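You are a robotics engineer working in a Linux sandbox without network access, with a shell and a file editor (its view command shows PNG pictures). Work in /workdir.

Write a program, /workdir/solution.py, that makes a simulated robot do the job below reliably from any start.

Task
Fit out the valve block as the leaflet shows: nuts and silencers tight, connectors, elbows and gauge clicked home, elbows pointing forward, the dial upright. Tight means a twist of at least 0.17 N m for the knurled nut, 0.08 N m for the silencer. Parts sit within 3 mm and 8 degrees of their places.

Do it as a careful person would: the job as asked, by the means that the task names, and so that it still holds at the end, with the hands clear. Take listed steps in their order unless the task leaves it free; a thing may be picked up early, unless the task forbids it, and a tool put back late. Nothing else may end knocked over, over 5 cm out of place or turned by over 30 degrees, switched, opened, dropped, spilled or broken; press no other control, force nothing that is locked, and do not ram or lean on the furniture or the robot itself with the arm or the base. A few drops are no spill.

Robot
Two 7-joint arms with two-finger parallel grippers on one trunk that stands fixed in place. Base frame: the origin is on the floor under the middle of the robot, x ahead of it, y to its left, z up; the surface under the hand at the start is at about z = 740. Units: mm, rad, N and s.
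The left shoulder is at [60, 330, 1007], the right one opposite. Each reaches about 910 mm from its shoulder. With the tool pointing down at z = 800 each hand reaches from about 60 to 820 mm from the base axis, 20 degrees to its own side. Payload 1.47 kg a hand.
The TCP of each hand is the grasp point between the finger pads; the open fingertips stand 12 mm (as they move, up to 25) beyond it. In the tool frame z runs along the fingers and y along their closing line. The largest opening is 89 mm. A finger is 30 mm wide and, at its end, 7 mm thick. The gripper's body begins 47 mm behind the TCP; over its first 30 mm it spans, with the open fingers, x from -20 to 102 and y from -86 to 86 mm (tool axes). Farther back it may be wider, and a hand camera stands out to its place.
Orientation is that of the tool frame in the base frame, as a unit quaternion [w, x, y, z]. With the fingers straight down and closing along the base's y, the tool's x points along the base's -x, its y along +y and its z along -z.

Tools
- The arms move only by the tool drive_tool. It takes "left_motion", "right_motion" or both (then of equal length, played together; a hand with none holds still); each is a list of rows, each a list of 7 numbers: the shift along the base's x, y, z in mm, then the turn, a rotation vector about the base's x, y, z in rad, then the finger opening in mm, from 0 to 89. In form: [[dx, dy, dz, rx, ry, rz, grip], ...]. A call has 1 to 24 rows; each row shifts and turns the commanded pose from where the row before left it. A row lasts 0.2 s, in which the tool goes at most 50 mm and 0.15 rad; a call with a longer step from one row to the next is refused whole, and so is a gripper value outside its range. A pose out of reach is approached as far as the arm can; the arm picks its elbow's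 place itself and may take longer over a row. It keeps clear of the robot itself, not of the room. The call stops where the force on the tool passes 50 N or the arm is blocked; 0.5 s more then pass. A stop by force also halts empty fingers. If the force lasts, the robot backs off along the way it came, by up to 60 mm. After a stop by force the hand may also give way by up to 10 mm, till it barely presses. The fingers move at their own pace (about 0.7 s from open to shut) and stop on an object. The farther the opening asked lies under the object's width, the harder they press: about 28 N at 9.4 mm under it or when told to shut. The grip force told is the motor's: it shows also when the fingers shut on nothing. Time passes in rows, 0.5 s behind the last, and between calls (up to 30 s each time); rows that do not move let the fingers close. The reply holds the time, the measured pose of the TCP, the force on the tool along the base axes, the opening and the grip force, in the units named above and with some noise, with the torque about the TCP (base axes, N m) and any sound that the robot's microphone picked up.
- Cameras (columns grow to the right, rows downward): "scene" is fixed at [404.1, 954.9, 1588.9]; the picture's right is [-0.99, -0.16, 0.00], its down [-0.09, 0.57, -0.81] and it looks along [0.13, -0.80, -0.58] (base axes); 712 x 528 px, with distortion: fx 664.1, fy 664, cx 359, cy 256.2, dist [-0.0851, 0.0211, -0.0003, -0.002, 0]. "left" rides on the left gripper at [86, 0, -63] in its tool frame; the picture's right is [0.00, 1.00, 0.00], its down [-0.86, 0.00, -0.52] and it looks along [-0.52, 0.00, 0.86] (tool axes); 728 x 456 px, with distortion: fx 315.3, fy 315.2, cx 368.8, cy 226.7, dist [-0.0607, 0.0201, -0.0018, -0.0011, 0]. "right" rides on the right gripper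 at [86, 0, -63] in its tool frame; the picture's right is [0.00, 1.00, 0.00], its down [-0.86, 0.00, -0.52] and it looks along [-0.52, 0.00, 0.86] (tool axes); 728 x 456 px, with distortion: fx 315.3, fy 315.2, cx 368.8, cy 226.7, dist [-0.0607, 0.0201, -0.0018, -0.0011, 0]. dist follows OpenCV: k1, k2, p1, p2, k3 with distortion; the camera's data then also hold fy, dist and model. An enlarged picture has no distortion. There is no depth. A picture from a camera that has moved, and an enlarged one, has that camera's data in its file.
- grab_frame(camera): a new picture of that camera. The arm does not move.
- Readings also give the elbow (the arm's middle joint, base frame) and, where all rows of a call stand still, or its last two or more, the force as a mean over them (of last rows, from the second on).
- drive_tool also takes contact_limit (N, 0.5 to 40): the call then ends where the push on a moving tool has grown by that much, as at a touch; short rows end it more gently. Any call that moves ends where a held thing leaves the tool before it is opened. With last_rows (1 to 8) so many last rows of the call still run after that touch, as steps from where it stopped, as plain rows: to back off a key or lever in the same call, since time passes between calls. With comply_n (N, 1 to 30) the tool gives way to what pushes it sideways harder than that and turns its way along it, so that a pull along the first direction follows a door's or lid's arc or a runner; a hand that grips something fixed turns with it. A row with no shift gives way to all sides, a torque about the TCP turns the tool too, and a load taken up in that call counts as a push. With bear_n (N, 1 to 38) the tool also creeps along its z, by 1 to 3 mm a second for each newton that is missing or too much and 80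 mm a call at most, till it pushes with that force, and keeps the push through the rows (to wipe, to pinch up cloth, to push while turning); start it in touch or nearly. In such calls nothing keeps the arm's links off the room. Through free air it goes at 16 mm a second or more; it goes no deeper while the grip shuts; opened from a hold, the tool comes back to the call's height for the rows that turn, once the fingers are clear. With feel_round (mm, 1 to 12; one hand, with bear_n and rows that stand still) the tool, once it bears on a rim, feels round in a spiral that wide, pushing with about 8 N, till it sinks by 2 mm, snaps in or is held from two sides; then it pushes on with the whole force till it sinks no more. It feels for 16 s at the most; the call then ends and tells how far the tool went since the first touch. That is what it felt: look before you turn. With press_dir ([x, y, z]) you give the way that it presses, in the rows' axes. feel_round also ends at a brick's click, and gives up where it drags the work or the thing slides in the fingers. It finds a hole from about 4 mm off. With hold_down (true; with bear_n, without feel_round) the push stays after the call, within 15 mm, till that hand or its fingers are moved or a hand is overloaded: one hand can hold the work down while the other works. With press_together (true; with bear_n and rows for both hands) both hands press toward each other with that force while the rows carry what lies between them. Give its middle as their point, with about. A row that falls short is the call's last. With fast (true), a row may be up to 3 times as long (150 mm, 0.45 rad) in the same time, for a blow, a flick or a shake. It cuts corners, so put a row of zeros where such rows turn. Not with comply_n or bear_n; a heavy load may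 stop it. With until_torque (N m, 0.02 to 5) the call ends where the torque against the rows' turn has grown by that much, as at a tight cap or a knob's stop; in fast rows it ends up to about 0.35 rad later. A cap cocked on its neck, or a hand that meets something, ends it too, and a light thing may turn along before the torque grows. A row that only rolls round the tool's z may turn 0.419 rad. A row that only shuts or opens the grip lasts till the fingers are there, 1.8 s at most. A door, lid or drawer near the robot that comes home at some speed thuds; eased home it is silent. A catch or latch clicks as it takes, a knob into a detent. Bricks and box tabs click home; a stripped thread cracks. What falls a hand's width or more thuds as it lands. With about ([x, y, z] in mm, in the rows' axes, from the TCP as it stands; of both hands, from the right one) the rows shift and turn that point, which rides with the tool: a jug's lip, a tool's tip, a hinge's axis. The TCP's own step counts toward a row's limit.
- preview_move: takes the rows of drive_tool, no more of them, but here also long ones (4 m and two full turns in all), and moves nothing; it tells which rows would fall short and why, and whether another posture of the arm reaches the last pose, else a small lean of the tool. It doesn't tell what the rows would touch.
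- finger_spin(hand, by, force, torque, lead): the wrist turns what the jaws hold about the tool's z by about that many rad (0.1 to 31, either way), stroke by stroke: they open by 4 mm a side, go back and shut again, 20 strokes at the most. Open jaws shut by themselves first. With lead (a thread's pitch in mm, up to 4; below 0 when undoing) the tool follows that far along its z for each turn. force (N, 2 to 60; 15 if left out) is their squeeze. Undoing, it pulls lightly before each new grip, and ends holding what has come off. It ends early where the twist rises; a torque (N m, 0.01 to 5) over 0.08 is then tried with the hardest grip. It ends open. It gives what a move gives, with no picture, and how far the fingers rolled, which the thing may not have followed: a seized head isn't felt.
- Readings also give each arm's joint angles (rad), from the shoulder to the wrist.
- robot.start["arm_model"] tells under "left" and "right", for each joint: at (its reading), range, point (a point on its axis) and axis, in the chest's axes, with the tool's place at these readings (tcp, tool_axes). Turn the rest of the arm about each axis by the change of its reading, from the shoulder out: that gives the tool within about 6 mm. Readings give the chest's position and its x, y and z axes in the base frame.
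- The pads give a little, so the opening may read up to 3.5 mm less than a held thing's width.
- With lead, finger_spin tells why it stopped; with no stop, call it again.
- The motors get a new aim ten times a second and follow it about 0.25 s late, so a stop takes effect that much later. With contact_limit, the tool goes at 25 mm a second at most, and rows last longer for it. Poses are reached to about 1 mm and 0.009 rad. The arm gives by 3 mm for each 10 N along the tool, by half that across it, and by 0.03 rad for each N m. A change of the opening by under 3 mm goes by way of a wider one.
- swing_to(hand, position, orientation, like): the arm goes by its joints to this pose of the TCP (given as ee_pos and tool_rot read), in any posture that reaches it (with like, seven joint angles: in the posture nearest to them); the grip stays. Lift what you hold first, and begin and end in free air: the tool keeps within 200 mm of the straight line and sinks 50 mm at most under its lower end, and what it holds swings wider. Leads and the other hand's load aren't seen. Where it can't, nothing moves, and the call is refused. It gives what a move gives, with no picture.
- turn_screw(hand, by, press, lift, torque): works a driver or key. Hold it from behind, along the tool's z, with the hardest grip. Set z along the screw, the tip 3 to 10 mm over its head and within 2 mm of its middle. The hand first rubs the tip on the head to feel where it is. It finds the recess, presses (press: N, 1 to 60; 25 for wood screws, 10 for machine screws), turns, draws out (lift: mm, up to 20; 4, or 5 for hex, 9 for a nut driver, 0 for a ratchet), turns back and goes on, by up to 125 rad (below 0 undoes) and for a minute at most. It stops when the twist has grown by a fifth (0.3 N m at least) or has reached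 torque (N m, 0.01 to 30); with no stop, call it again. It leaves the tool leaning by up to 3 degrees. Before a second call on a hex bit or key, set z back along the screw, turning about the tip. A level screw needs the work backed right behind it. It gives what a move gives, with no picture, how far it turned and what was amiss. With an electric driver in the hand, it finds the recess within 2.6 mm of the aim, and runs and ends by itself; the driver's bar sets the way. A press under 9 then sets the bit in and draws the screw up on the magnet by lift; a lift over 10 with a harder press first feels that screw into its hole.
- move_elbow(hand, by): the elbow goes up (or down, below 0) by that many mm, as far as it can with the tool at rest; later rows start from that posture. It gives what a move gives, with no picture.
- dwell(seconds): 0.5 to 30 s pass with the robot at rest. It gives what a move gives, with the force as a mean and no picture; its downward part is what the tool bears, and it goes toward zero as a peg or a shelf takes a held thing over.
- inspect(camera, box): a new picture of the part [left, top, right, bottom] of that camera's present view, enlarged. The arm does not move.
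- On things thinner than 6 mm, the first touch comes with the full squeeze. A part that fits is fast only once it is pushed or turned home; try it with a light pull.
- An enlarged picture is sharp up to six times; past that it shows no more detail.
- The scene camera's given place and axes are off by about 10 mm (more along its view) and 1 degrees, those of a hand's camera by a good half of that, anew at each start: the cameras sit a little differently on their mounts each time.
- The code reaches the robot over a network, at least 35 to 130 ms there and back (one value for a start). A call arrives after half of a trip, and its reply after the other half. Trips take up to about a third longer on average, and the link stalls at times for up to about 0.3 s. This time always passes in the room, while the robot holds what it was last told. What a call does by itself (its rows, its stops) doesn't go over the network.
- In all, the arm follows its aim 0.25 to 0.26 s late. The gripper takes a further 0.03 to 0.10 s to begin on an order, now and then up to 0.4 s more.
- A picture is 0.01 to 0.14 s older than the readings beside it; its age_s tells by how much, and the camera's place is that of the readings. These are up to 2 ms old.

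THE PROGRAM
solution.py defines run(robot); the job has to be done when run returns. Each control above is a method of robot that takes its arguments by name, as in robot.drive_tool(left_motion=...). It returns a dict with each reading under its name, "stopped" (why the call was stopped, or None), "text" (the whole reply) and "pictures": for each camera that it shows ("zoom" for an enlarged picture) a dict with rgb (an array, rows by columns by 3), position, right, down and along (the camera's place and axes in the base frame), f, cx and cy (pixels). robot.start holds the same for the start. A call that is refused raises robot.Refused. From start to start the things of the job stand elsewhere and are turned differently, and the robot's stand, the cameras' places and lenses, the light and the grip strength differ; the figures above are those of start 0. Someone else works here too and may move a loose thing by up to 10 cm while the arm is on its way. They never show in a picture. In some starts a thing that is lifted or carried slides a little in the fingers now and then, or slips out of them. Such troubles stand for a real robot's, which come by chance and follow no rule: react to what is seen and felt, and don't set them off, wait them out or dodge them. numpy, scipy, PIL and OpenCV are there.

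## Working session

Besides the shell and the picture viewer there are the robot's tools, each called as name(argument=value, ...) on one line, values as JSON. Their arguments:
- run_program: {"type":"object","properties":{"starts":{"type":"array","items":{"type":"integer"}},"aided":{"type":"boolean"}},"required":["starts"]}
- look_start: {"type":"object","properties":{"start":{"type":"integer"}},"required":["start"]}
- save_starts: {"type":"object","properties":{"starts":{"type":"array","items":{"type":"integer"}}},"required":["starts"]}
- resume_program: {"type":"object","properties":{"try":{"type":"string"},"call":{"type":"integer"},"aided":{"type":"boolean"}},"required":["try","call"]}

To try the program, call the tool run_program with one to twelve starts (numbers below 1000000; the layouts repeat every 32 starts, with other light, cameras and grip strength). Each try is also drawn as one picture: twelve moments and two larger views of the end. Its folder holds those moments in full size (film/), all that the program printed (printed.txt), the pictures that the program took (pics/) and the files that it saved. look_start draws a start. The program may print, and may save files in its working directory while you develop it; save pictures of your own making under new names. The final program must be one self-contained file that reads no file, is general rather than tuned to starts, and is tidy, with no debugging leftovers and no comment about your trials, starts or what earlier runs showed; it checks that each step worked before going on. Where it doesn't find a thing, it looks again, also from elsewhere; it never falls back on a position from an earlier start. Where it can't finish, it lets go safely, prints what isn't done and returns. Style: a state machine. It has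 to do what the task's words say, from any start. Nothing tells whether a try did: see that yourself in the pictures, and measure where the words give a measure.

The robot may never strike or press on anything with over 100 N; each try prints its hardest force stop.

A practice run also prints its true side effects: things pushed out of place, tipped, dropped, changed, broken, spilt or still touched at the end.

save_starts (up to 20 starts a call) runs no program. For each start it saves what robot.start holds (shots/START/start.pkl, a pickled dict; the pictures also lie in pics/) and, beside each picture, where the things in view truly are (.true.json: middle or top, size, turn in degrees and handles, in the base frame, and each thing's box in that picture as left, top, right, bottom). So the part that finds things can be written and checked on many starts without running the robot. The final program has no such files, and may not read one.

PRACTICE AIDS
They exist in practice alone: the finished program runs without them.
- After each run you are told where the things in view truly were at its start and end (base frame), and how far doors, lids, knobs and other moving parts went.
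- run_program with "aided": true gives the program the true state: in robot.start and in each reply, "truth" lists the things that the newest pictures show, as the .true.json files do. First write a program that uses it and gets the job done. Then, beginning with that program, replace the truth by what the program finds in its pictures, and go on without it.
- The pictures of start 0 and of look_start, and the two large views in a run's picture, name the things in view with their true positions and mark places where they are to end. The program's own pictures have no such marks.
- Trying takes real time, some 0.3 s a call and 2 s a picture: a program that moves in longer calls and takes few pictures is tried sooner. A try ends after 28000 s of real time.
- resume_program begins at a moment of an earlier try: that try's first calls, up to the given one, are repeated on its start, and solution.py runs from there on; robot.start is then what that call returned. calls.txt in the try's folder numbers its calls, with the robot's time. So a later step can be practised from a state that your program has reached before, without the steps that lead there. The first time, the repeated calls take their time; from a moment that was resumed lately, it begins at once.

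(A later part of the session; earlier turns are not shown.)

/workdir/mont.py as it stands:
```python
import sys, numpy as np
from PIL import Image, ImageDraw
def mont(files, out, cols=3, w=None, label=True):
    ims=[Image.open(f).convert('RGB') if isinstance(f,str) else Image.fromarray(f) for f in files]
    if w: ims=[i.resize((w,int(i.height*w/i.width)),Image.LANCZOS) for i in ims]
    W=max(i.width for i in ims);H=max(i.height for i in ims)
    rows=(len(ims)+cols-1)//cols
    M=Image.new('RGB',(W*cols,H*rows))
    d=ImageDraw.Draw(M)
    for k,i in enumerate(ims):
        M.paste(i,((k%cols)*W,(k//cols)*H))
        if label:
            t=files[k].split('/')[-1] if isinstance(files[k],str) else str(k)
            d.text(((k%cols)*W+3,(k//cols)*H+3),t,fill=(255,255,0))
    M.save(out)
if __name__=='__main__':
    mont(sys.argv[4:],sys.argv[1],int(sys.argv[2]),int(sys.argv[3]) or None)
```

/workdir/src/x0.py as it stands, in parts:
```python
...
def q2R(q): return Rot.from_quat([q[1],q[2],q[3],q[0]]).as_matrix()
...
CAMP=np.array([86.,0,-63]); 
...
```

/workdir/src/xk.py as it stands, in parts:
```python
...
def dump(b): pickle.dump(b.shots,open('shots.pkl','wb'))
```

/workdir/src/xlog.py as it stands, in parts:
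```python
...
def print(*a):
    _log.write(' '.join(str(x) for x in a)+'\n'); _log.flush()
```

View /workdir/tmp/m.png

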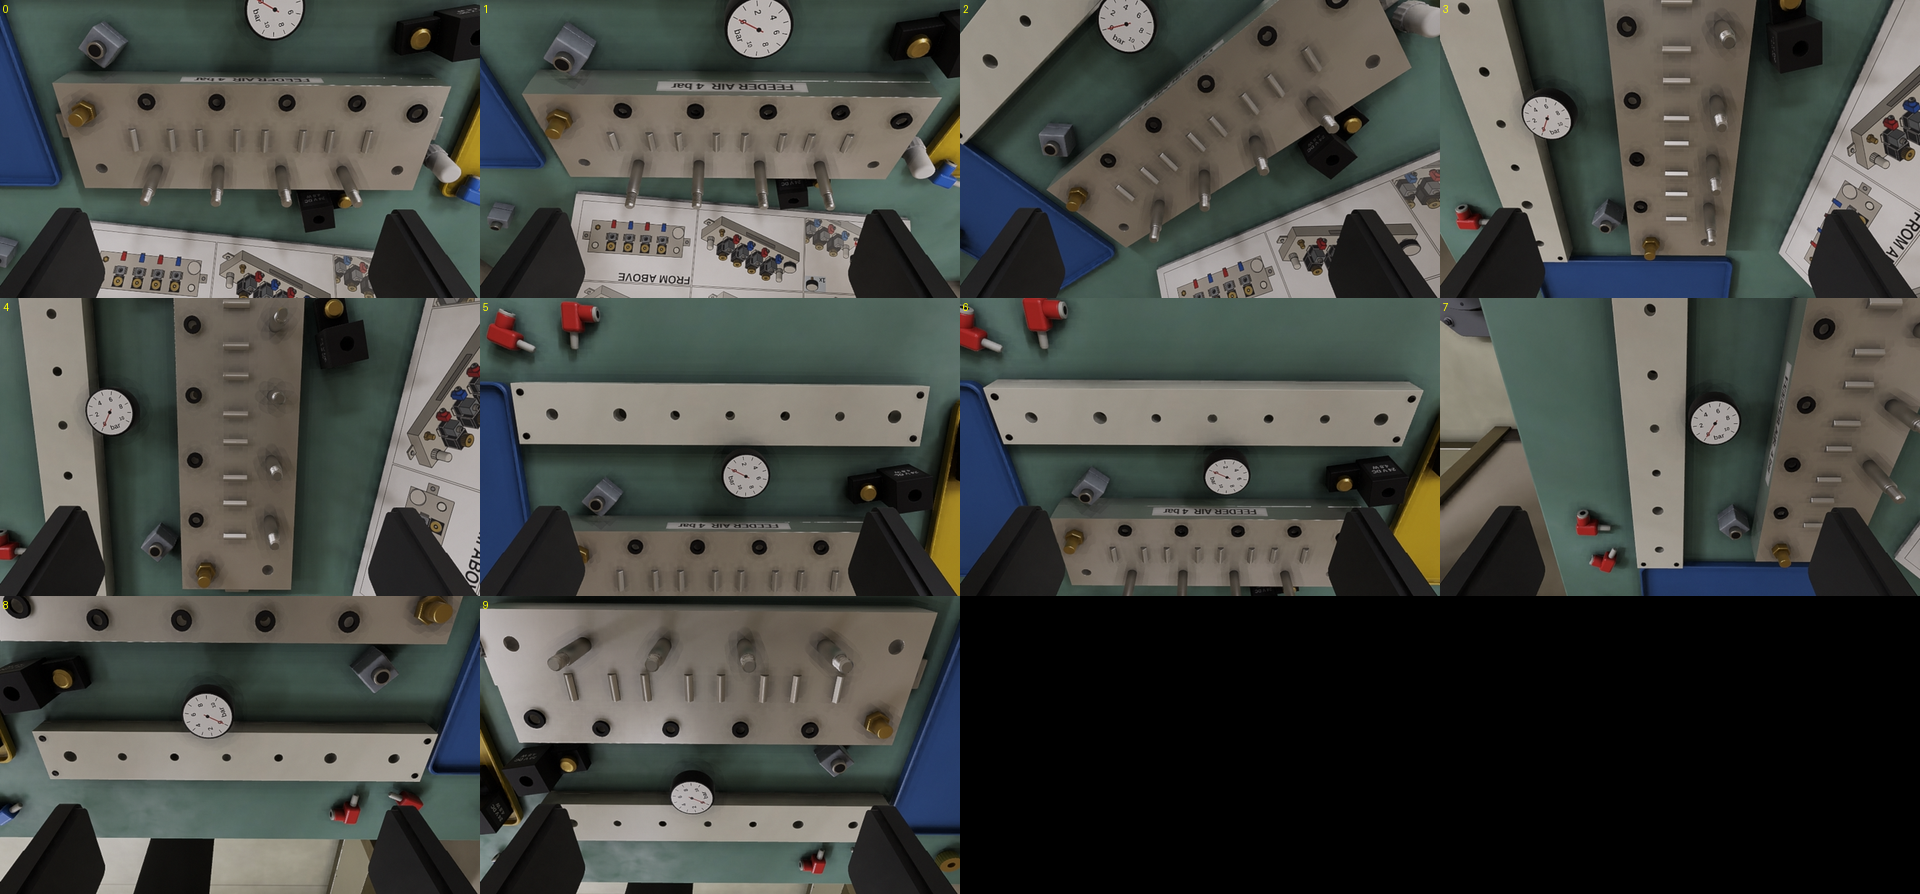

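```bash
cd /workdir; cat > tmp/ba.py <<'EOF'
import pickle, sys, numpy as np, cv2
from scipy.optimize import least_squares
exec(open('src/x0.py').read())
np.set_printoptions(suppress=True,precision=3,linewidth=150)
S=[s for s in pickle.load(open('runs/007_start0/shots.pkl','rb')) if s['tag'] in('block','blockz')]
CT=np.array([[0,-0.8559,-0.5171],[1,0,0],[0,-0.5171,0.8559]]); CT=Rot.from_matrix(CT).as_matrix()
def cam(s,m,mode):
    c=s['pic']
    if mode=='cam': C=Rot.from_matrix(np.stack([c['right'],c['down'],c['along']],1)).as_matrix(); p=c['position']
    else:
        R=q2R(s['read']['right_tool_rot']); C=R@CT; p=np.array(s['read']['right_ee_pos'])+R@CAMP
    return C@Rot.from_rotvec(m[3:6]).as_matrix(),p+C@m[:3]
def proj(s,m,P,mode):
    C,p=cam(s,m,mode); d=(P-p)@C; c=s['pic']
    return d[:,:2]/d[:,2:]*c['f']*(1+m[6])+[c['cx'],c['cy']],d[:,2]
def blobs(s):
    g=s['pic']['rgb'].astype('f4').mean(2)
    k=int(s['pic']['f']/270*22)|1
    bg=cv2.morphologyEx(cv2.GaussianBlur(g,(0,0),1),cv2.MORPH_CLOSE,np.ones((k,k)))
    m=((g<bg*0.58)&(bg>70)).astype('u1')
    out=[]
    for c in cv2.findContours(m,cv2.RETR_EXTERNAL,cv2.CHAIN_APPROX_NONE)[0]:
        if len(c)<14: continue
        (x,y),(a,b),_=cv2.fitEllipse(c)
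        A=cv2.contourArea(c)
        if abs(A/(np.pi*a*b/4)-1)<0.08 and min(a,b)/max(a,b)>0.5: out.append((x,y,max(a,b)))
    return np.array(out).reshape(-1,3)
Bl=[blobs(s) for s in S]
def back(s,m,uv,z):
    C,p=cam(s,m,'cam');c=s['pic']; d=np.c_[(uv-[c['cx'],c['cy']])/c['f'],np.ones(len(uv))]@C.T
    return p+d*((z-p[2])/d[:,2:])
m=np.zeros(7)
P=back(S[0],m,Bl[0][:,:2],773); P=P[(P[:,0]>620)&(P[:,0]<660)&(Bl[0][:,2]>20)]
Q=back(S[5],m,Bl[5][:,:2],760); Q=Q[(Q[:,0]>480)&(Q[:,0]<550)&((abs(Q[:,0]-517)>8))]
P=np.vstack([P,Q]); print(P)
for it,tol in enumerate((14,6,3)):
    obs=[]
    for i,s in enumerate(S):
        u,z=proj(s,m,P,'cam')
        for j in range(len(P)):
            if len(Bl[i])==0: continue
            d=np.linalg.norm(Bl[i][:,:2]-u[j],axis=1)*z[j]/s['pic']['f']; k=d.argmin()
            if d[k]<tol: obs.append((i,j,*Bl[i][k,:2],z[j]/s['pic']['f'],Bl[i][k,2]))
    obs=np.array(obs)
    for mode in ('tool','cam'):
        def res(x):
            PP=x[7:].reshape(-1,3); r=[]
            for i in np.unique(obs[:,0]).astype(int):
                o=obs[obs[:,0]==i]; r.append(((proj(S[i],x[:7],PP[o[:,1].astype(int)],mode)[0]-o[:,2:4])*o[:,4:5]).ravel())
            return np.concatenate(r)
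        sol=least_squares(res,np.r_[m,P.ravel()],loss='soft_l1',f_scale=0.3)
        print(mode,len(obs),sol.x[:3],sol.x[3:7]*1000,'rms',np.sqrt((sol.fun**2).mean()),'med',np.median(abs(sol.fun)))
    m=sol.x[:7];P=sol.x[7:].reshape(-1,3)
print(P)
for j in range(len(P)): print(j,np.median((obs[:,5]*obs[:,4])[obs[:,1]==j]).round(2),end='; ')
r=sol.fun.reshape(-1,2)
for i in np.unique(obs[:,0]): print(int(i),r[obs[:,0]==i].mean(0),r[obs[:,0]==i].std(0))
pickle.dump(m,open('tmp/m0.pkl','wb'))
EOF
python3 tmp/ba.py
```

```text
Traceback (most recent call last):
  File "/workdir/tmp/ba.py", line 28, in <module>
    Bl=[blobs(s) for s in S]
        ~~~~~^^^
  File "/workdir/tmp/ba.py", line 26, in blobs
    if abs(A/(np.pi*a*b/4)-1)<0.08 and min(a,b)/max(a,b)>0.5: out.append((x,y,max(a,b)))
           ~^^~~~~~~~~~~~~
ZeroDivisionError: float division by zero
```

```bash
cd /workdir; sed -i 's/if abs(A\/(np.pi/if a*b>0 and abs(A\/(np.pi/' tmp/ba.py; python3 tmp/ba.py
```

```text
[[ 634.864  -10.273  773.   ]
 [ 626.488  -59.731  773.   ]
 [ 626.192 -114.303  773.   ]
 [ 625.875 -168.948  773.   ]
 [ 625.54  -223.656  773.   ]
 [ 532.976   15.005  760.   ]
 [ 531.233 -314.406  760.   ]
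 [ 496.197   15.273  760.   ]
 [ 494.278 -314.087  760.   ]]
tool 57 [-0.003  3.793  8.156] [-3.221  6.437 -6.237  0.766] rms 0.1552744606731566 med 0.07023956739317211
cam 57 [0.517 4.711 8.43 ] [-1.239  4.128 -4.426 -0.297] rms 0.10991849691347906 med 0.07050691103285955
tool 64 [0.256 3.464 6.312] [-4.337  5.474 -6.716  8.036] rms 0.17730225918569847 med 0.10028739764493769
cam 64 [0.665 4.371 6.656] [-2.319  3.599 -4.817  6.576] rms 0.12655838656244675 med 0.07479271833221837
tool 64 [0.255 3.464 6.313] [-4.338  5.475 -6.716  8.029] rms 0.1786296275117328 med 0.10087807985293845
cam 64 [0.665 4.371 6.656] [-2.319  3.599 -4.817  6.576] rms 0.12751769100195087 med 0.0752449813762787
[[ 641.245  -10.47   770.892]
 [ 633.48   -59.226  770.83 ]
 [ 633.396 -113.226  771.055]
 [ 633.243 -167.167  771.288]
 [ 633.195 -221.162  771.375]
 [ 537.472   12.6    760.085]
 [ 537.147 -307.839  760.639]
 [ 501.515   12.715  760.052]
 [ 501.223 -307.737  760.665]]
0 17.5; 1 14.06; 2 13.22; 3 13.08; 4 13.51; 5 6.11; 6 5.83; 7 6.23; 8 5.95; 0 [ 0.074 -0.074] [0.095 0.077]
1 [-0.118  0.046] [0.03  0.061]
2 [ 0.06  -0.023] [0.054 0.05 ]
3 [-0.071 -0.04 ] [0.086 0.065]
4 [0.045 0.062] [0.051 0.051]
5 [ 0.073 -0.031] [0.079 0.084]
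6 [0.012 0.12 ] [0.042 0.053]
7 [-0.159  0.067] [0.121 0.068]
8 [-0.001 -0.062] [0.201 0.083]
9 [0.014 0.01 ] [0.044 0.202]
17 [-0.088  0.123] [0.044 0.14 ]
18 [ 0.058 -0.277] [0.024 0.146]
```

```bash
cd /workdir; cat > src/a_head.py <<'EOF'
"""Fits out the valve block as its leaflet shows.

The hand cameras are calibrated on the block and the rack, the loose parts are found by fitting
solid models to the pictures, and a state machine brings them to the block one by one, in the
leaflet's order. Lengths are in mm, angles in rad, poses are 4 x 4 matrices in the base frame.
"""
import itertools
import math
from dataclasses import dataclass, field

import cv2
import numpy as np
from scipy.spatial import ConvexHull
from scipy.spatial.transform import Rotation

cv2.setNumThreads(1)

X, Y, Z = np.eye(3)


# ------------------------------------------------------------------------------------ poses

def frame(rotation=None, position=(0, 0, 0)):
    pose = np.eye(4)
    if rotation is not None:
        pose[:3, :3] = rotation
    pose[:3, 3] = position
    return pose


def shift(x=0.0, y=0.0, z=0.0):
    return frame(position=(x, y, z))


def turn(vector):
    """The rotation about a rotation vector, as a pose."""
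    return frame(cv2.Rodrigues(np.array(vector, float))[0])


def turn_of(pose):
    return Rotation.from_matrix(pose[..., :3, :3]).as_rotvec()


def inverse(pose):
    return frame(pose[:3, :3].T, -pose[:3, :3].T @ pose[:3, 3])


def apply(pose, points):
    return np.asarray(points) @ pose[:3, :3].T + pose[:3, 3]


def nudge(pose, step, centre):
    """The pose shifted by step[:3] and turned by step[3:] about a point."""
    return shift(*(centre + step[:3])) @ turn(step[3:]) @ shift(*-centre) @ pose


def raised(pose, height):
    return shift(z=height) @ pose


def norm(vectors):
    return np.linalg.norm(vectors, axis=-1)


def unit(vectors):
    return vectors / np.maximum(norm(vectors), 1e-9)[..., None]


def align(start, end):
    """The least rotation that takes one direction to another."""
    axis = np.cross(start, end)
    if norm(axis) < 1e-6:
        axis = np.cross(start, X if abs(start[0]) < 0.9 else Y)
    return turn(unit(axis) * math.acos(np.clip(np.dot(start, end), -1, 1)))


def wrap(angle, period=2 * math.pi):
    return (angle + period / 2) % period - period / 2


def heading(vector):
    return math.atan2(vector[1], vector[0])


def sphere_points(count):
    k = np.arange(count) + 0.5
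    height, around = 1 - 2 * k / count, k * math.pi * (3 - math.sqrt(5))
    radius = np.sqrt(1 - height ** 2)
    return np.stack([radius * np.cos(around), radius * np.sin(around), height], 1)


EOF
cat > src/b_shape.py <<'EOF'
# ----------------------------------------------------------------------------------- shapes

class Solid:
    """A convex piece of one colour. Pieces of the same name show no edge where they meet."""

    def __init__(self, corners, colour, name=None):
        self.corners = np.asarray(corners, float)
        self.colour = colour
        self.name = name or colour
        self.hull = ConvexHull(self.corners)
        self.planes = np.unique(self.hull.equations.round(5), axis=0)


def box(x, y, z, bevel=0.0):
    """Corners of a box over three ranges, with rounded edges if a bevel is given."""
    limits = np.array([x, y, z], float)
    signs = np.array(list(itertools.product((-1, 1), repeat=3)))
    cores = limits.mean(1) + signs * ((limits[:, 1] - limits[:, 0]) / 2 - bevel)
    if not bevel:
        return cores
    fan = unit(np.array(list(itertools.product((0, 1), repeat=3))[1:], float))
    return (cores[:, None] + bevel * signs[:, None] * fan).reshape(-1, 3)


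def lathe(profile, at=(0, 0), sides=24):
    """Corners of a body turned about z, from its (radius, z) pairs."""
    around = np.arange(sides) * 2 * math.pi / sides
    return np.array([[at[0] + r * math.cos(a), at[1] + r * math.sin(a), z]
                     for r, z in profile for a in around])


def rod(radius, low, high, at=(0, 0), sides=24):
    return lathe([(radius, low), (radius, high)], at, sides)


def disc(radius, z, at=(0, 0), sides=24):
    """A mark on a level face: a hole's mouth or a dial."""
    return rod(radius, z - 0.04, z + 0.04, at, sides)


class Shape:
    """A rigid thing made of solids."""

    def __init__(self, solids):
        self.solids = solids
        self.corners = np.vstack([s.corners for s in solids])
        self.centre = (self.corners.min(0) + self.corners.max(0)) / 2
        self.radius = norm(self.corners - self.centre).max()
        self.planes = np.vstack([s.planes for s in solids]).astype(np.float32)
        self.starts = np.cumsum([0] + [len(s.planes) for s in solids[:-1]])
        names = [s.name for s in solids]
        self.labels = np.array([names.index(n) for n in names] + [-1])

    def cast(self, eye, points):
        """For rays from the eye through points: the solid met first (or -1) and how far along."""
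        slope = self.planes[:, :3] @ (points - eye).astype(np.float32).T
        slope[slope == 0] = 1e-9
        reach = -(self.planes[:, :3] @ eye.astype(np.float32) + self.planes[:, 3])[:, None] / slope
        enter = np.maximum.reduceat(np.where(slope < 0, reach, 0), self.starts)
        leave = np.minimum.reduceat(np.where(slope > 0, reach, np.inf), self.starts)
        enter[enter >= leave] = np.inf
        depth = enter.min(0)
        return np.where(np.isfinite(depth), enter.argmin(0), -1), depth

    def distances(self, points):
        """About how far each point lies outside each solid (below 0: inside)."""
        heights = self.planes[:, :3] @ points.astype(np.float32).T + self.planes[:, 3:]
        return np.maximum.reduceat(heights, self.starts)


def hidden(eye, points, blockers):
    """Which points one of the (shape, pose) pairs hides from the eye."""
    covered = np.zeros(len(points), bool)
    rays = unit(points - eye)
    for shape, pose in blockers:
        towards = apply(pose, shape.centre) - eye
        near = ~covered & (norm(np.cross(rays, towards)) < shape.radius)
        if near.any():
            back = inverse(pose)
            covered[near] = shape.cast(apply(back, eye), apply(back, points[near]))[1] < 1
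    return covered


EOF
cat > tmp/core0.py <<'EOF'
exec(open('/workdir/src/a_head.py').read()); exec(open('/workdir/src/b_shape.py').read())
import pickle
np.set_printoptions(suppress=True,precision=2,linewidth=160)
class V:
    def __init__(s,c,mount):
        s.rgb=c['rgb']; s.f=c['f']; s.c=np.array([c['cx'],c['cy']])
        s.told=frame(Rotation.from_matrix(np.stack([c['right'],c['down'],c['along']],1)).as_matrix(),c['position'])
        s.pose=s.told@mount; s.img=cv2.GaussianBlur(s.rgb.astype('f4'),(0,0),0.8)
    def project(s,P):
        d=apply(inverse(s.pose),P); return d[:,:2]/d[:,2:]*s.f+s.c
def outline(v,shape,pose,spacing):
    eye=apply(inverse(pose),v.pose[:3,3]); out=[]
    for k,s in enumerate(shape.solids):
        uv=v.project(apply(pose,s.corners))
        a=cv2.convexHull(uv.astype('f4'),returnPoints=False)[:,0]; b=np.roll(a,-1)
        L=norm(uv[b]-uv[a]); cum=np.r_[0,np.cumsum(L)]
        at=np.arange(spacing/2,cum[-1],spacing); seg=np.searchsorted(cum,at)-1; lam=(at-cum[seg])/L[seg]
        t=unit(uv[b]-uv[a])[seg]
        out.append(np.c_[np.full(len(at),k),a[seg],b[seg],lam,t[:,1],-t[:,0]])
    o=np.vstack(out); P=pts(shape,o)
    n=o[:,4:6]; uv=v.project(apply(pose,P))
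    n3=np.c_[n,np.zeros(len(n))]@(pose[:3,:3].T@v.pose[:3,:3]).T
    i,_=shape.cast(eye,P-0.15*n3); j,_=shape.cast(eye,P+0.4*n3)
    k=o[:,0].astype(int)
    ok=(i==k)&(shape.labels[j]!=shape.labels[k])&(uv>6).all(1)&(uv<np.array(v.rgb.shape[1::-1])-7).all(1)
    ok&=np.array([s.colour!='skip' for s in shape.solids])[k]
    return o[ok],uv[ok]
def pts(shape,o):
    off=np.cumsum([0]+[len(s.corners) for s in shape.solids])[o[:,0].astype(int)]
    return shape.corners[off+o[:,1].astype(int)]*(1-o[:,3:4])+shape.corners[off+o[:,2].astype(int)]*o[:,3:4]
def search(v,uv,n,reach):
    s=np.arange(-reach*2-2,reach*2+2.01,0.5); t=n[:,::-1]*[1,-1]
    prof=0
    for k in (-1.5,0,1.5):
        q=(uv[:,None]+k*t[:,None]+s[None,:,None]*n[:,None]).astype('f4')
        prof=prof+cv2.remap(v.img,q,None,cv2.INTER_LINEAR,borderMode=cv2.BORDER_REPLICATE)/3
    g=norm(prof[:,2:]-prof[:,:-2]); s=s[1:-1]
    pk=np.zeros_like(g,bool); pk[:,1:-1]=(g[:,1:-1]>=g[:,:-2])&(g[:,1:-1]>g[:,2:])
    sc=np.where(pk,np.minimum(g,25)*np.exp(-s**2/2/reach**2),0); k=sc.argmax(1).clip(1,len(s)-2); r=np.arange(len(k))
    a,b,c=g[r,k-1],g[r,k],g[r,k+1]
    return s[k]+0.25*(a-c)/np.minimum(a-2*b+c,-1e-6),np.minimum(1,b/8)*(sc.max(1)>0)
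def fit(views,make,par,poses,vid,free,reaches,posesig=[5,5,5,.2,.2,.2],viewsig=0.15,spacing=5):
    """vid: pose index per view"""
    par=dict(par); poses=[p.copy() for p in poses]; base=[v.pose.copy() for v in views]; dv=np.zeros((len(views),6))
    for reach,freeit in reaches:
        fr=free if freeit else []
        sh=make(par); shs=[make({**par,k:par[k]+0.02}) for k in fr]
        N=len(fr)+6*len(poses)+6*len(views); H=np.zeros((N,N)); g=np.zeros(N); st=[]
        for vi,v in enumerate(views):
            pose=poses[vid[vi]]; o,uv=outline(v,sh,pose,spacing)
            if len(o)==0: continue
            n=o[:,4:6]; P=apply(pose,pts(sh,o)); pc=apply(inverse(v.pose),P); px=v.f/np.median(pc[:,2])
            d,w=search(v,uv,n,max(1.,reach*px))
            Gc=np.c_[n,-(n*pc[:,:2]).sum(1)/pc[:,2]]*v.f/pc[:,2:]; G=Gc@v.pose[:3,:3].T
            J=np.zeros((len(o),N))
            for k,s2 in enumerate(shs): J[:,k]=((apply(pose,pts(s2,o))-P)*G).sum(1)/0.02
            a=len(fr)+6*vid[vi]; J[:,a:a+3]=G; J[:,a+3:a+6]=np.cross(P-pose[:3,3],G)
            a=len(fr)+6*len(poses)+6*vi; J[:,a:a+3]=-Gc; J[:,a+3:a+6]=-np.cross(pc,Gc)
            w=w/(1+(d/max(0.7,reach*px*0.7))**2)**2/4
            H+=J.T@(J*w[:,None]); g+=J.T@(w*d); st.append(np.median(abs(d))/px)
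        pr=np.r_[np.full(len(fr),1/1.**2),np.tile(1/np.array(posesig)**2,len(poses)),np.tile(1/np.array([viewsig]*3+[viewsig/300]*3)**2,len(views))]
        g[N-dv.size:]-=pr[N-dv.size:]*dv.ravel()
        x=np.linalg.solve(H+np.diag(pr),g); sd=np.sqrt(np.diag(np.linalg.inv(H+np.diag(pr))))
        for k,n in enumerate(fr): par[n]+=x[k]
        for k in range(len(poses)): poses[k]=nudge(poses[k],x[len(fr)+6*k:][:6],poses[k][:3,3].copy())
        dv+=x[N-dv.size:].reshape(-1,6)
        for vi,v in enumerate(views): v.pose=base[vi]@shift(*dv[vi,:3])@turn(dv[vi,3:])
    print({k:(round(float(par[k]),2),round(float(sd[i]),2)) for i,k in enumerate(fr)}); print('med',np.array(st))
    for p in poses: print('pose',p[:3,3],np.degrees(turn_of(p)))
    return par,poses
def draw(v,shape,pose,spacing=4):
    im=(255*(v.rgb/255.)**0.7).astype('u1'); o,uv=outline(v,shape,pose,spacing)
    for p in uv: cv2.circle(im,(int(round(p[0]*16)),int(round(p[1]*16))),12,(0,255,0),-1,cv2.LINE_AA,4)
    return im
import sys; sys.path.insert(0,'/workdir')
from mont import mont
EOF
cat > tmp/a.py <<'EOF'
exec(open('tmp/core0.py').read())
m=pickle.load(open('tmp/m0.pkl','rb')); M=shift(*m[:3])@turn(m[3:6])
S=pickle.load(open('runs/007_start0/shots.pkl','rb'))
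def rect(v,z,x0,x1,y0,y1,res):
    Xs,Ys=np.meshgrid(np.arange(x1,x0,-res),np.arange(y1,y0,-res),indexing='ij')
    uv=v.project(np.stack([Xs,Ys,Xs*0+z],-1).reshape(-1,3)).reshape(*Xs.shape,2).astype('f4')
    im=cv2.remap(v.rgb,uv,None,cv2.INTER_CUBIC); im=(255*(im/255.)**0.7).astype('u1')
    for x in range(400,800,10):
        r=int((x1-x)/res)
        if 0<=r<im.shape[0]: im[r,::6]=(255,255,0); cv2.putText(im,str(x),(0,r),0,0.4,(255,255,0))
    for y in range(-400,100,10):
        r=int((y1-y)/res)
        if 0<=r<im.shape[1]:
            im[::6,r]=(255,255,0)
            if y%20==0: cv2.putText(im,str(y),(r,10),0,0.4,(255,255,0))
    return im
vs=[V(s['pic'],M) for s in S]
for v in vs: v.f*=1+m[6]
mont([rect(vs[0],768.5,610,730,-330,35,0.22),rect(vs[10],760.3,485,555,-330,35,0.22)],'tmp/m.png',1)
EOF
python3 tmp/a.py
```

```text
(no output)
```

View /workdir/tmp/m.png

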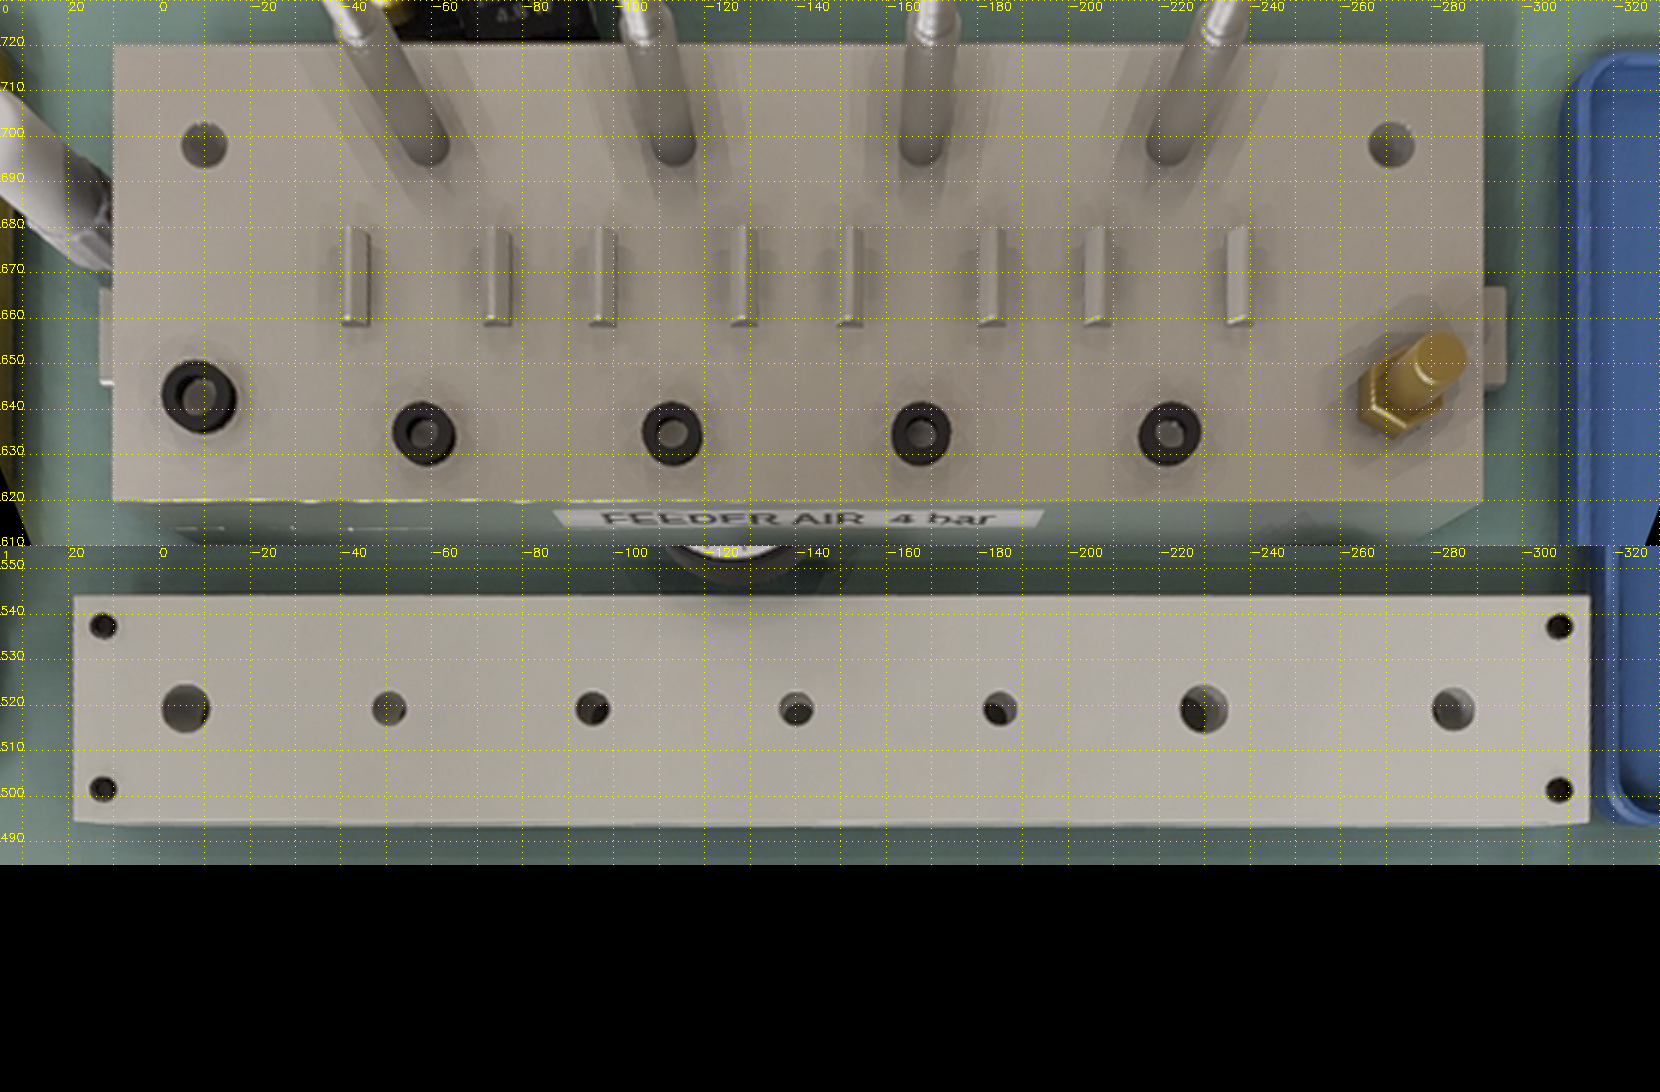

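```bash
cd /workdir; cat > tmp/fb.py <<'EOF'
exec(open('tmp/core0.py').read())
m=pickle.load(open('tmp/m0.pkl','rb')); M=shift(*m[:3])@turn(m[3:6])
S=[s for s in pickle.load(open('runs/007_start0/shots.pkl','rb')) if s['tag'] in('block','blockz')]
vs=[V(s['pic'],M) for s in S]
def block(p):
    s=[Solid(box((-50,50),(-150,150),(-30,-0.1)),'skip'),Solid(box((-50,50),(-150,150),(-0.1,0)),'top')]
    for y in (81,27,-27,-81):
        s+=[Solid(rod(p['pr'],0,p['ph'],(p['px'],y)),'black'),Solid(rod(p['sr'],0,p['sh'],(p['sx'],y)),'stem'),Solid(rod(p['tr'],0,p['th'],(p['sx'],y)),'thread')]
    s+=[Solid(rod(p['gr'],0,p['gh'],(p['gx'],p['gy'])),'black')]
    for y in (1,-1): s+=[Solid(disc(p['hr'],0,(p['hx'],y*p['hy'])),'hole')]
    s+=[Solid(rod(p['nr'],0,p['nh'],(-28,-130)),'brass'),Solid(rod(9,0,7,(-28,-130)),'skip')]
    X0=p['rx'];H=p['rh']-30
    s+=[Solid(box((X0-p['rw'],X0+p['rw']),(p['ry0'],p['ry1']),(-30,H-.1)),'skip'),Solid(box((X0-p['rw'],X0+p['rw']),(p['ry0'],p['ry1']),(H-.1,H)),'white')]
    for y,r in ((135,'r1'),(90,'r2'),(45,'r2'),(0,'r2'),(-45,'r2'),(-90,'r1'),(-145,'r3')): s+=[Solid(disc(p[r],H,(X0,y+p['ry'])),'hole')]
    for y in (p['sy0'],p['sy1']):
        for x in (-1,1): s+=[Solid(rod(p['scr'],H,H+p['sch'],(X0+x*p['scx'],y)),'black')]
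    return Shape(s)
par=dict(pr=6.3,ph=2.5,px=-36,sr=4.6,sh=35,sx=28,tr=3.8,th=46,gr=7.5,gh=3,gx=-28,gy=130,hr=5,hx=28,hy=130,nr=5,nh=18,rx=-150,rh=20,rw=25,ry0=-175,ry1=159,r1=5.3,r2=3.8,r3=4.6,ry=0.,sy0=-167.5,sy1=152.8,scr=2.8,sch=1.,scx=18)
par,poses=fit(vs,block,par,[shift(669.4,-140.3,769.7)],[0]*len(vs),list(par),[(1.5,0),(1,0),(1,1),(0.7,1),(0.5,1),(0.4,1),(0.3,1),(0.3,1)],viewsig=1.0,spacing=6)
for v in vs:
    D=inverse(v.told)@v.pose; print(D[:3,3],turn_of(D)*1000, v.f)
pickle.dump((par,poses,[v.pose for v in vs]),open('tmp/blk.pkl','wb'))
mont([draw(vs[k],block(par),poses[0]) for k in (1,5,13,17)],'tmp/m.png',2)
EOF
time python3 tmp/fb.py
```

```text
bash:  1442 Killed                     python3 tmp/fb.py

real	0m21.717s
user	0m18.664s
sys	0m9.026s
```

View /workdir/tmp/m.png

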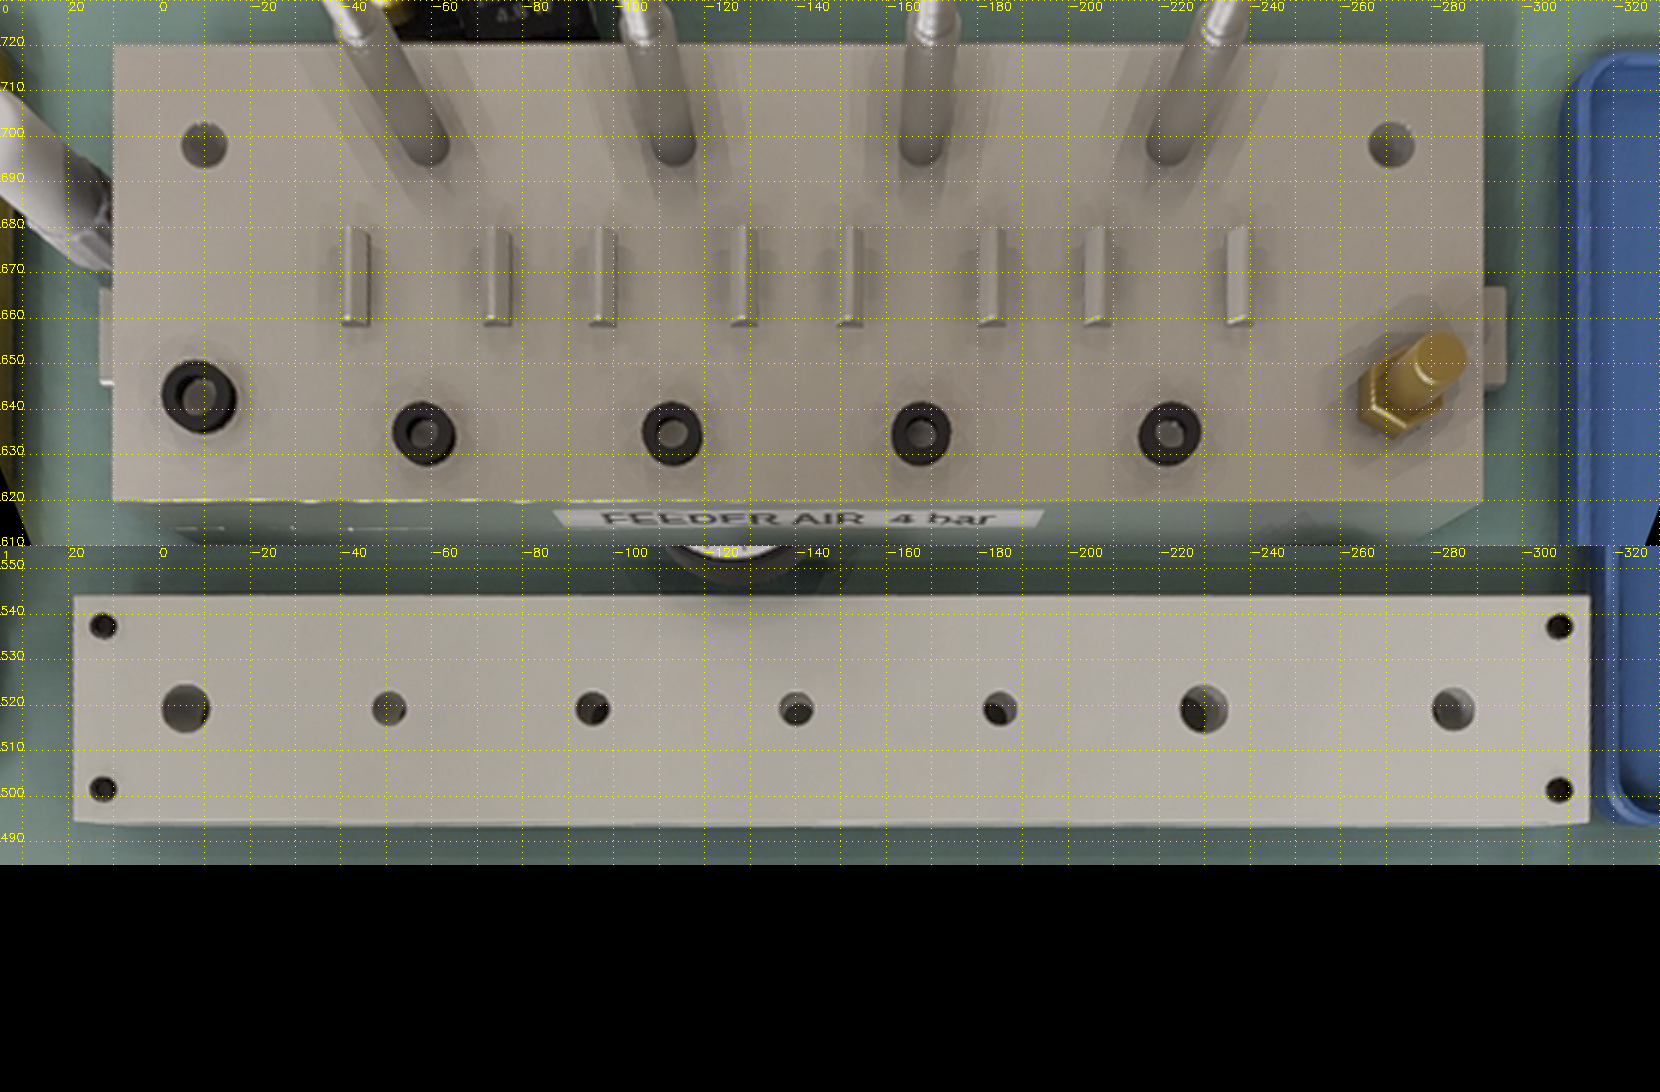

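```bash
cd /workdir; python3 - <<'EOF'
s=open('tmp/core0.py').read()
s=s.replace("""    o=np.vstack(out); P=pts(shape,o)
""","""    o=np.vstack(out); P=pts(shape,o); uv=v.project(apply(pose,P))
    o=o[(uv>6).all(1)&(uv<np.array(v.rgb.shape[1::-1])-7).all(1)]; P=pts(shape,o)
    if len(o)==0: return o,uv[:0]
""").replace("at=np.arange(spacing/2,cum[-1],spacing)","at=np.arange(spacing/2,cum[-1],max(spacing,cum[-1]/3000))")
open('tmp/core0.py','w').write(s)
EOF
time python3 tmp/fb.py
```

```text
{'pr': (6.48, 0.04), 'ph': (2.96, 0.11), 'px': (-35.94, 0.05), 'sr': (4.99, 0.02), 'sh': (32.03, 0.14), 'sx': (28.13, 0.05), 'tr': (3.93, 0.02), 'th': (44.36, 0.09), 'gr': (7.5, 0.13), 'gh': (2.86, 0.34), 'gx': (-27.83, 0.15), 'gy': (130.01, 0.15), 'hr': (5.1, 0.05), 'hx': (27.97, 0.07), 'hy': (129.96, 0.07), 'nr': (5.47, 0.06), 'nh': (18.45, 0.15), 'rx': (-150.08, 0.1), 'rh': (20.2, 0.18), 'rw': (24.96, 0.05), 'ry0': (-174.82, 0.25), 'ry1': (160.05, 0.26), 'r1': (5.3, 0.13), 'r2': (3.7, 0.08), 'r3': (4.64, 0.21), 'ry': (0.1, 0.13), 'sy0': (-167.92, 0.36), 'sy1': (153.16, 0.37), 'scr': (2.63, 0.2), 'sch': (0.86, 0.53), 'scx': (18.0, 0.21)}
med [0.06 0.08 0.06 0.06 0.08 0.11 0.07 0.07 0.05 0.07 0.03 0.04 0.04 0.02 0.04 0.03 0.01 0.02 0.03]
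pose [ 668.83 -139.76  771.05] [-0.13 -0.09 -0.07]
[1.28 4.57 6.88] [-2.64  3.46 -4.75] 477.8
[1.05 4.87 6.8 ] [-3.13  3.57 -4.96] 477.8
[0.82 4.53 6.83] [-1.85  3.54 -4.8 ] 477.8
[0.29 4.66 7.18] [-1.63  3.09 -5.52] 477.8
[0.47 4.44 6.91] [-1.49  3.05 -4.83] 477.8
[0.99 4.33 6.57] [-1.82  4.34 -4.5 ] 477.8
[1.04 4.93 6.72] [-1.43  3.92 -5.08] 477.8
[0.21 4.7  7.11] [-1.79  3.38 -4.71] 477.8
[0.44 5.08 7.1 ] [-2.87  3.08 -4.35] 477.8
[0.33 5.09 7.29] [-2.12  3.58 -4.4 ] 477.8
[0.67 4.35 6.52] [-2.69  3.63 -5.13] 1131.7
[1.02 4.75 6.69] [-1.57  4.15 -5.3 ] 1131.7
[0.74 4.73 7.09] [-1.52  3.59 -5.23] 1131.7
[0.78 4.79 6.69] [-2.72  3.28 -5.7 ] 1131.7
[0.63 4.6  6.88] [-3.87  3.55 -5.59] 1131.7
[0.98 4.56 7.12] [-3.24  3.52 -5.18] 1131.7
[0.12 4.81 6.87] [-2.49  4.01 -4.06] 1131.7
[0.33 4.8  7.11] [-2.18  4.07 -4.39] 1131.7
[0.37 4.66 7.11] [-1.51  4.21 -4.63] 1131.7
real	0m12.762s
user	0m18.719s
sys	0m0.905s
```

View /workdir/tmp/m.png

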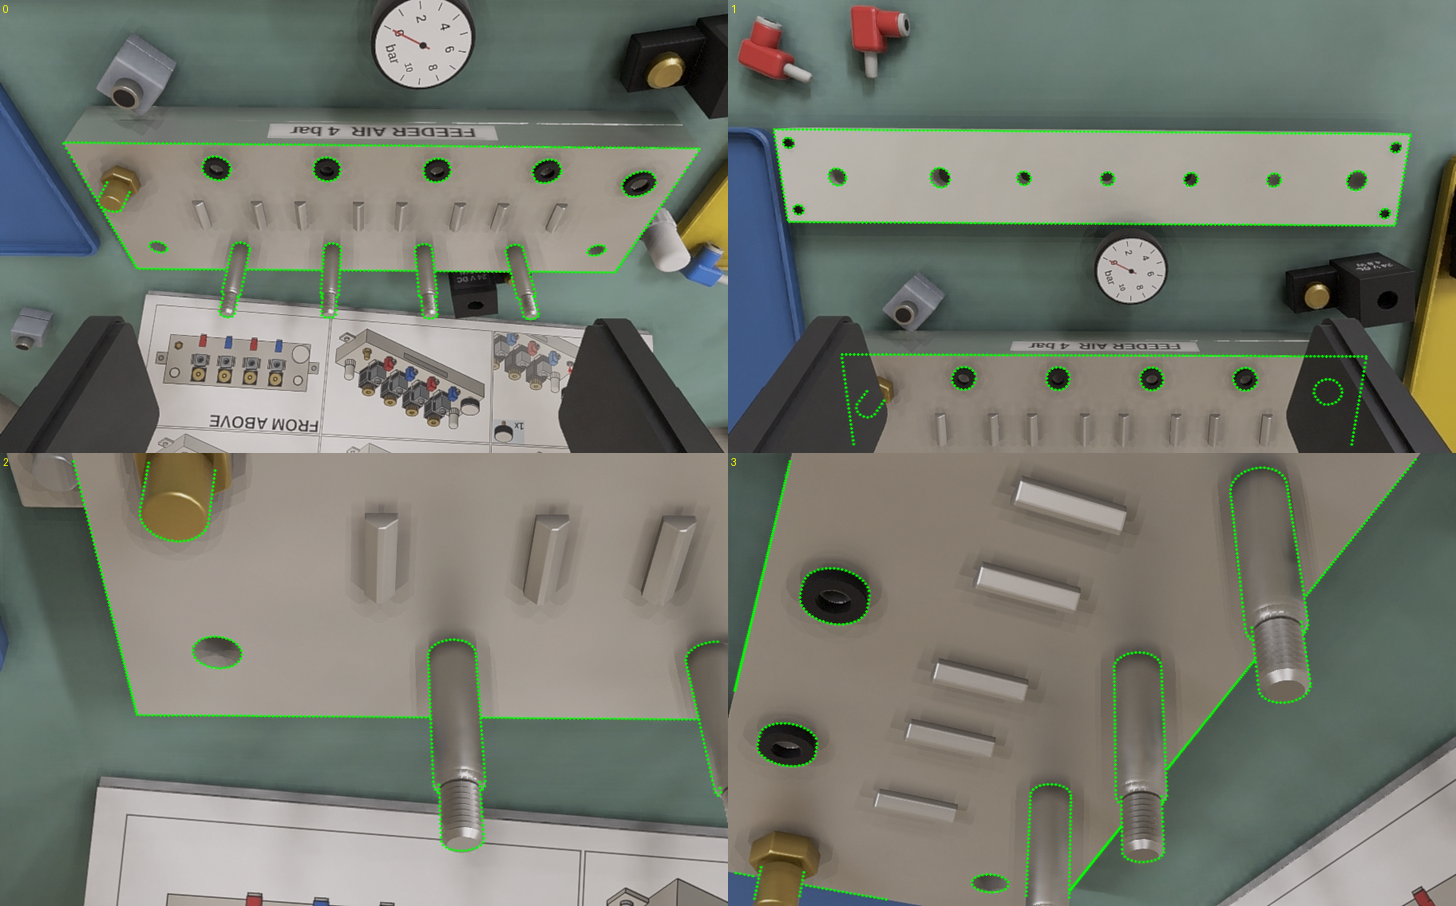

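```bash
cd /workdir; export OMP_NUM_THREADS=1; cat > tmp/fp.py <<'EOF'
exec(open('tmp/core0.py').read())
M=shift(.66,4.7,6.92)@turn(np.array([-2.2,3.7,-4.9])/1000)
S=pickle.load(open('runs/007_start0/shots.pkl','rb'))
ims=[]
def run(tag,make,par,pose,free=None,skip=(),start=2.5):
    vs=[V(s['pic'],M) for k,s in enumerate([s for s in S if s['tag']==tag]) if k not in skip]
    print('---',tag)
    par,poses=fit(vs,make,par,[pose],[0]*len(vs),free or list(par),[(start,0),(start,0),(1.5,0),(1,0),(1,1),(0.7,1),(0.5,1),(0.4,1),(0.3,1),(0.2,1),(0.2,1)],viewsig=0.3,spacing=5,posesig=[5,5,.5,.01,.01,.2])
    ims.extend(draw(v,make(par),poses[0]) for v in vs)
def coil(p):
    return Shape([Solid(box((-15,15),(-15,15),(0,34)),'black'),Solid(box((p['fx'],-14),(-p['fw'],p['fw']),(0,p['fh'])),'black'),
     Solid(lathe([(p['pr'],p['fh']),(p['pr'],p['ph']-p['pc']),(p['pr']-p['pd'],p['ph'])],(p['px'],0)),'brass'),Solid(disc(p['hr'],34),'hole')])
run('coil',coil,dict(fx=-42,fw=12,fh=12,pr=7,ph=20,pc=1.5,pd=1.5,px=-29,hr=5.5),shift(586,0,741)@turn([0,0,np.radians(100)])@shift(13.5,0,0))
def conn(p):
    w=p['w']
    return Shape([Solid(box((-w,w),(-w,w),(0,p['h']),0.6),'grey'),Solid(lathe([(p['gr'],p['h']),(p['gr'],28),(p['gr']-.5,p['gh'])]),'steel'),Solid(disc(p['br'],p['gh']+p['bh']),'black')])
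run('conn',conn,dict(w=11,h=22,gr=6,gh=28.6,br=4.6,bh=0.1),shift(596,-253,741)@turn([0,0,np.radians(47)]))
def nut(p):
    return Shape([Solid(rod(p['r'],0,12.9),'side'),Solid(rod(p['r'],12.9,13),'brass'),Solid(disc(p['hr'],13),'hole')])
run('nut',nut,dict(r=12.,hr=4.2),shift(451,-415,741),skip=(0,))
def elbow(p):
    O=shift(0,0,p['oz'])@turn([0,-np.pi/2,0])
    return Shape([Solid(box((-p['w'],p['w']),(-p['w'],p['w']),(0,p['h']),p['b']),'red'),Solid(lathe([(p['sr'],1),(p['sr'],-p['sl']+1.2),(p['sr']-.9,-p['sl'])]),'pale'),
      Solid(apply(O,lathe([(p['or'],5),(p['or'],p['ol']-.6),(p['or']-.6,p['ol'])])),'red'),Solid(apply(O,lathe([(p['cr'],5),(p['cr'],p['cl']-.4),(p['cr']-.4,p['cl'])])),'pale'),Solid(apply(O,disc(p['br'],p['cl']+p['bh'])),'black')])
R=np.stack([-Y,-np.cross(-Y,-X),-X],1); print(np.linalg.det(R))
run('elbow',elbow,{'w':7,'h':22,'b':2,'sr':3,'sl':13,'oz':14,'or':6,'ol':17.5,'cr':5.5,'cl':20,'br':3,'bh':.1},shift(451,-259,748)@turn([0,0,np.radians(-3)])@frame(R)@shift(6.5,0,-4.5))
def gauge(p):
    return Shape([Solid(lathe([(p['r']-1,-p['h']),(p['r'],1-p['h']),(p['r'],-1),(p['r']-1,0)],sides=32),'black'),Solid(disc(p['dr'],p['dh'],sides=32),'white'),Solid(rod(1.5,0,p['dh']+.5),'hub')])
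run('gauge',gauge,dict(r=20,h=16,dr=18.3,dh=0.1),shift(568,-126,776),start=5)
mont(ims,'tmp/m.png',4,480)
EOF
time python3 tmp/fp.py
```

```text
--- coil
{'fx': (-41.99, 0.07), 'fw': (11.85, 0.02), 'fh': (11.7, 0.08), 'pr': (7.39, 0.03), 'ph': (18.47, 0.53), 'pc': (1.16, 0.54), 'pd': (1.21, 0.59), 'px': (-30.27, 0.06), 'hr': (5.52, 0.02)}
med [0.04 0.02 0.04 0.05]
pose [583.2   13.15 739.63] [-0.28  0.18 99.66]
--- conn
{'w': (10.94, 0.02), 'h': (21.98, 0.07), 'gr': (5.95, 0.02), 'gh': (28.33, 0.71), 'br': (4.5, 0.02), 'bh': (0.9, 0.71)}
med [0.03 0.05 0.05 0.05]
pose [ 595.58 -253.01  740.76] [ 0.05 -0.12 46.65]
--- nut
{'r': (12.26, 0.03), 'hr': (4.37, 0.03)}
med [0.09 0.1  0.11]
pose [ 450.09 -414.36  740.83] [-0.    0.04  0.42]
1.0
--- elbow
{'w': (7.03, 0.03), 'h': (22.13, 0.06), 'b': (2.98, 0.09), 'sr': (3.04, 0.02), 'sl': (12.71, 0.06), 'oz': (14.6, 0.05), 'or': (6.25, 0.02), 'ol': (17.06, 0.09), 'cr': (5.64, 0.03), 'cl': (19.6, 0.05), 'br': (2.99, 0.04), 'bh': (0.09, 0.05)}
med [0.02 0.02 0.04 0.03]
pose [ 454.59 -266.07  747.43] [ 68.24 -71.33 -71.04]
--- gauge
{'r': (20.03, 0.03), 'h': (15.11, 0.1), 'dr': (18.09, 0.03), 'dh': (0.6, 0.08)}
med [0.03 0.03 0.04 0.04]
pose [ 566.43 -126.9   775.21] [-0.14  0.04 -0.95]
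real	0m6.784s
user	0m6.466s
sys	0m0.316s
```

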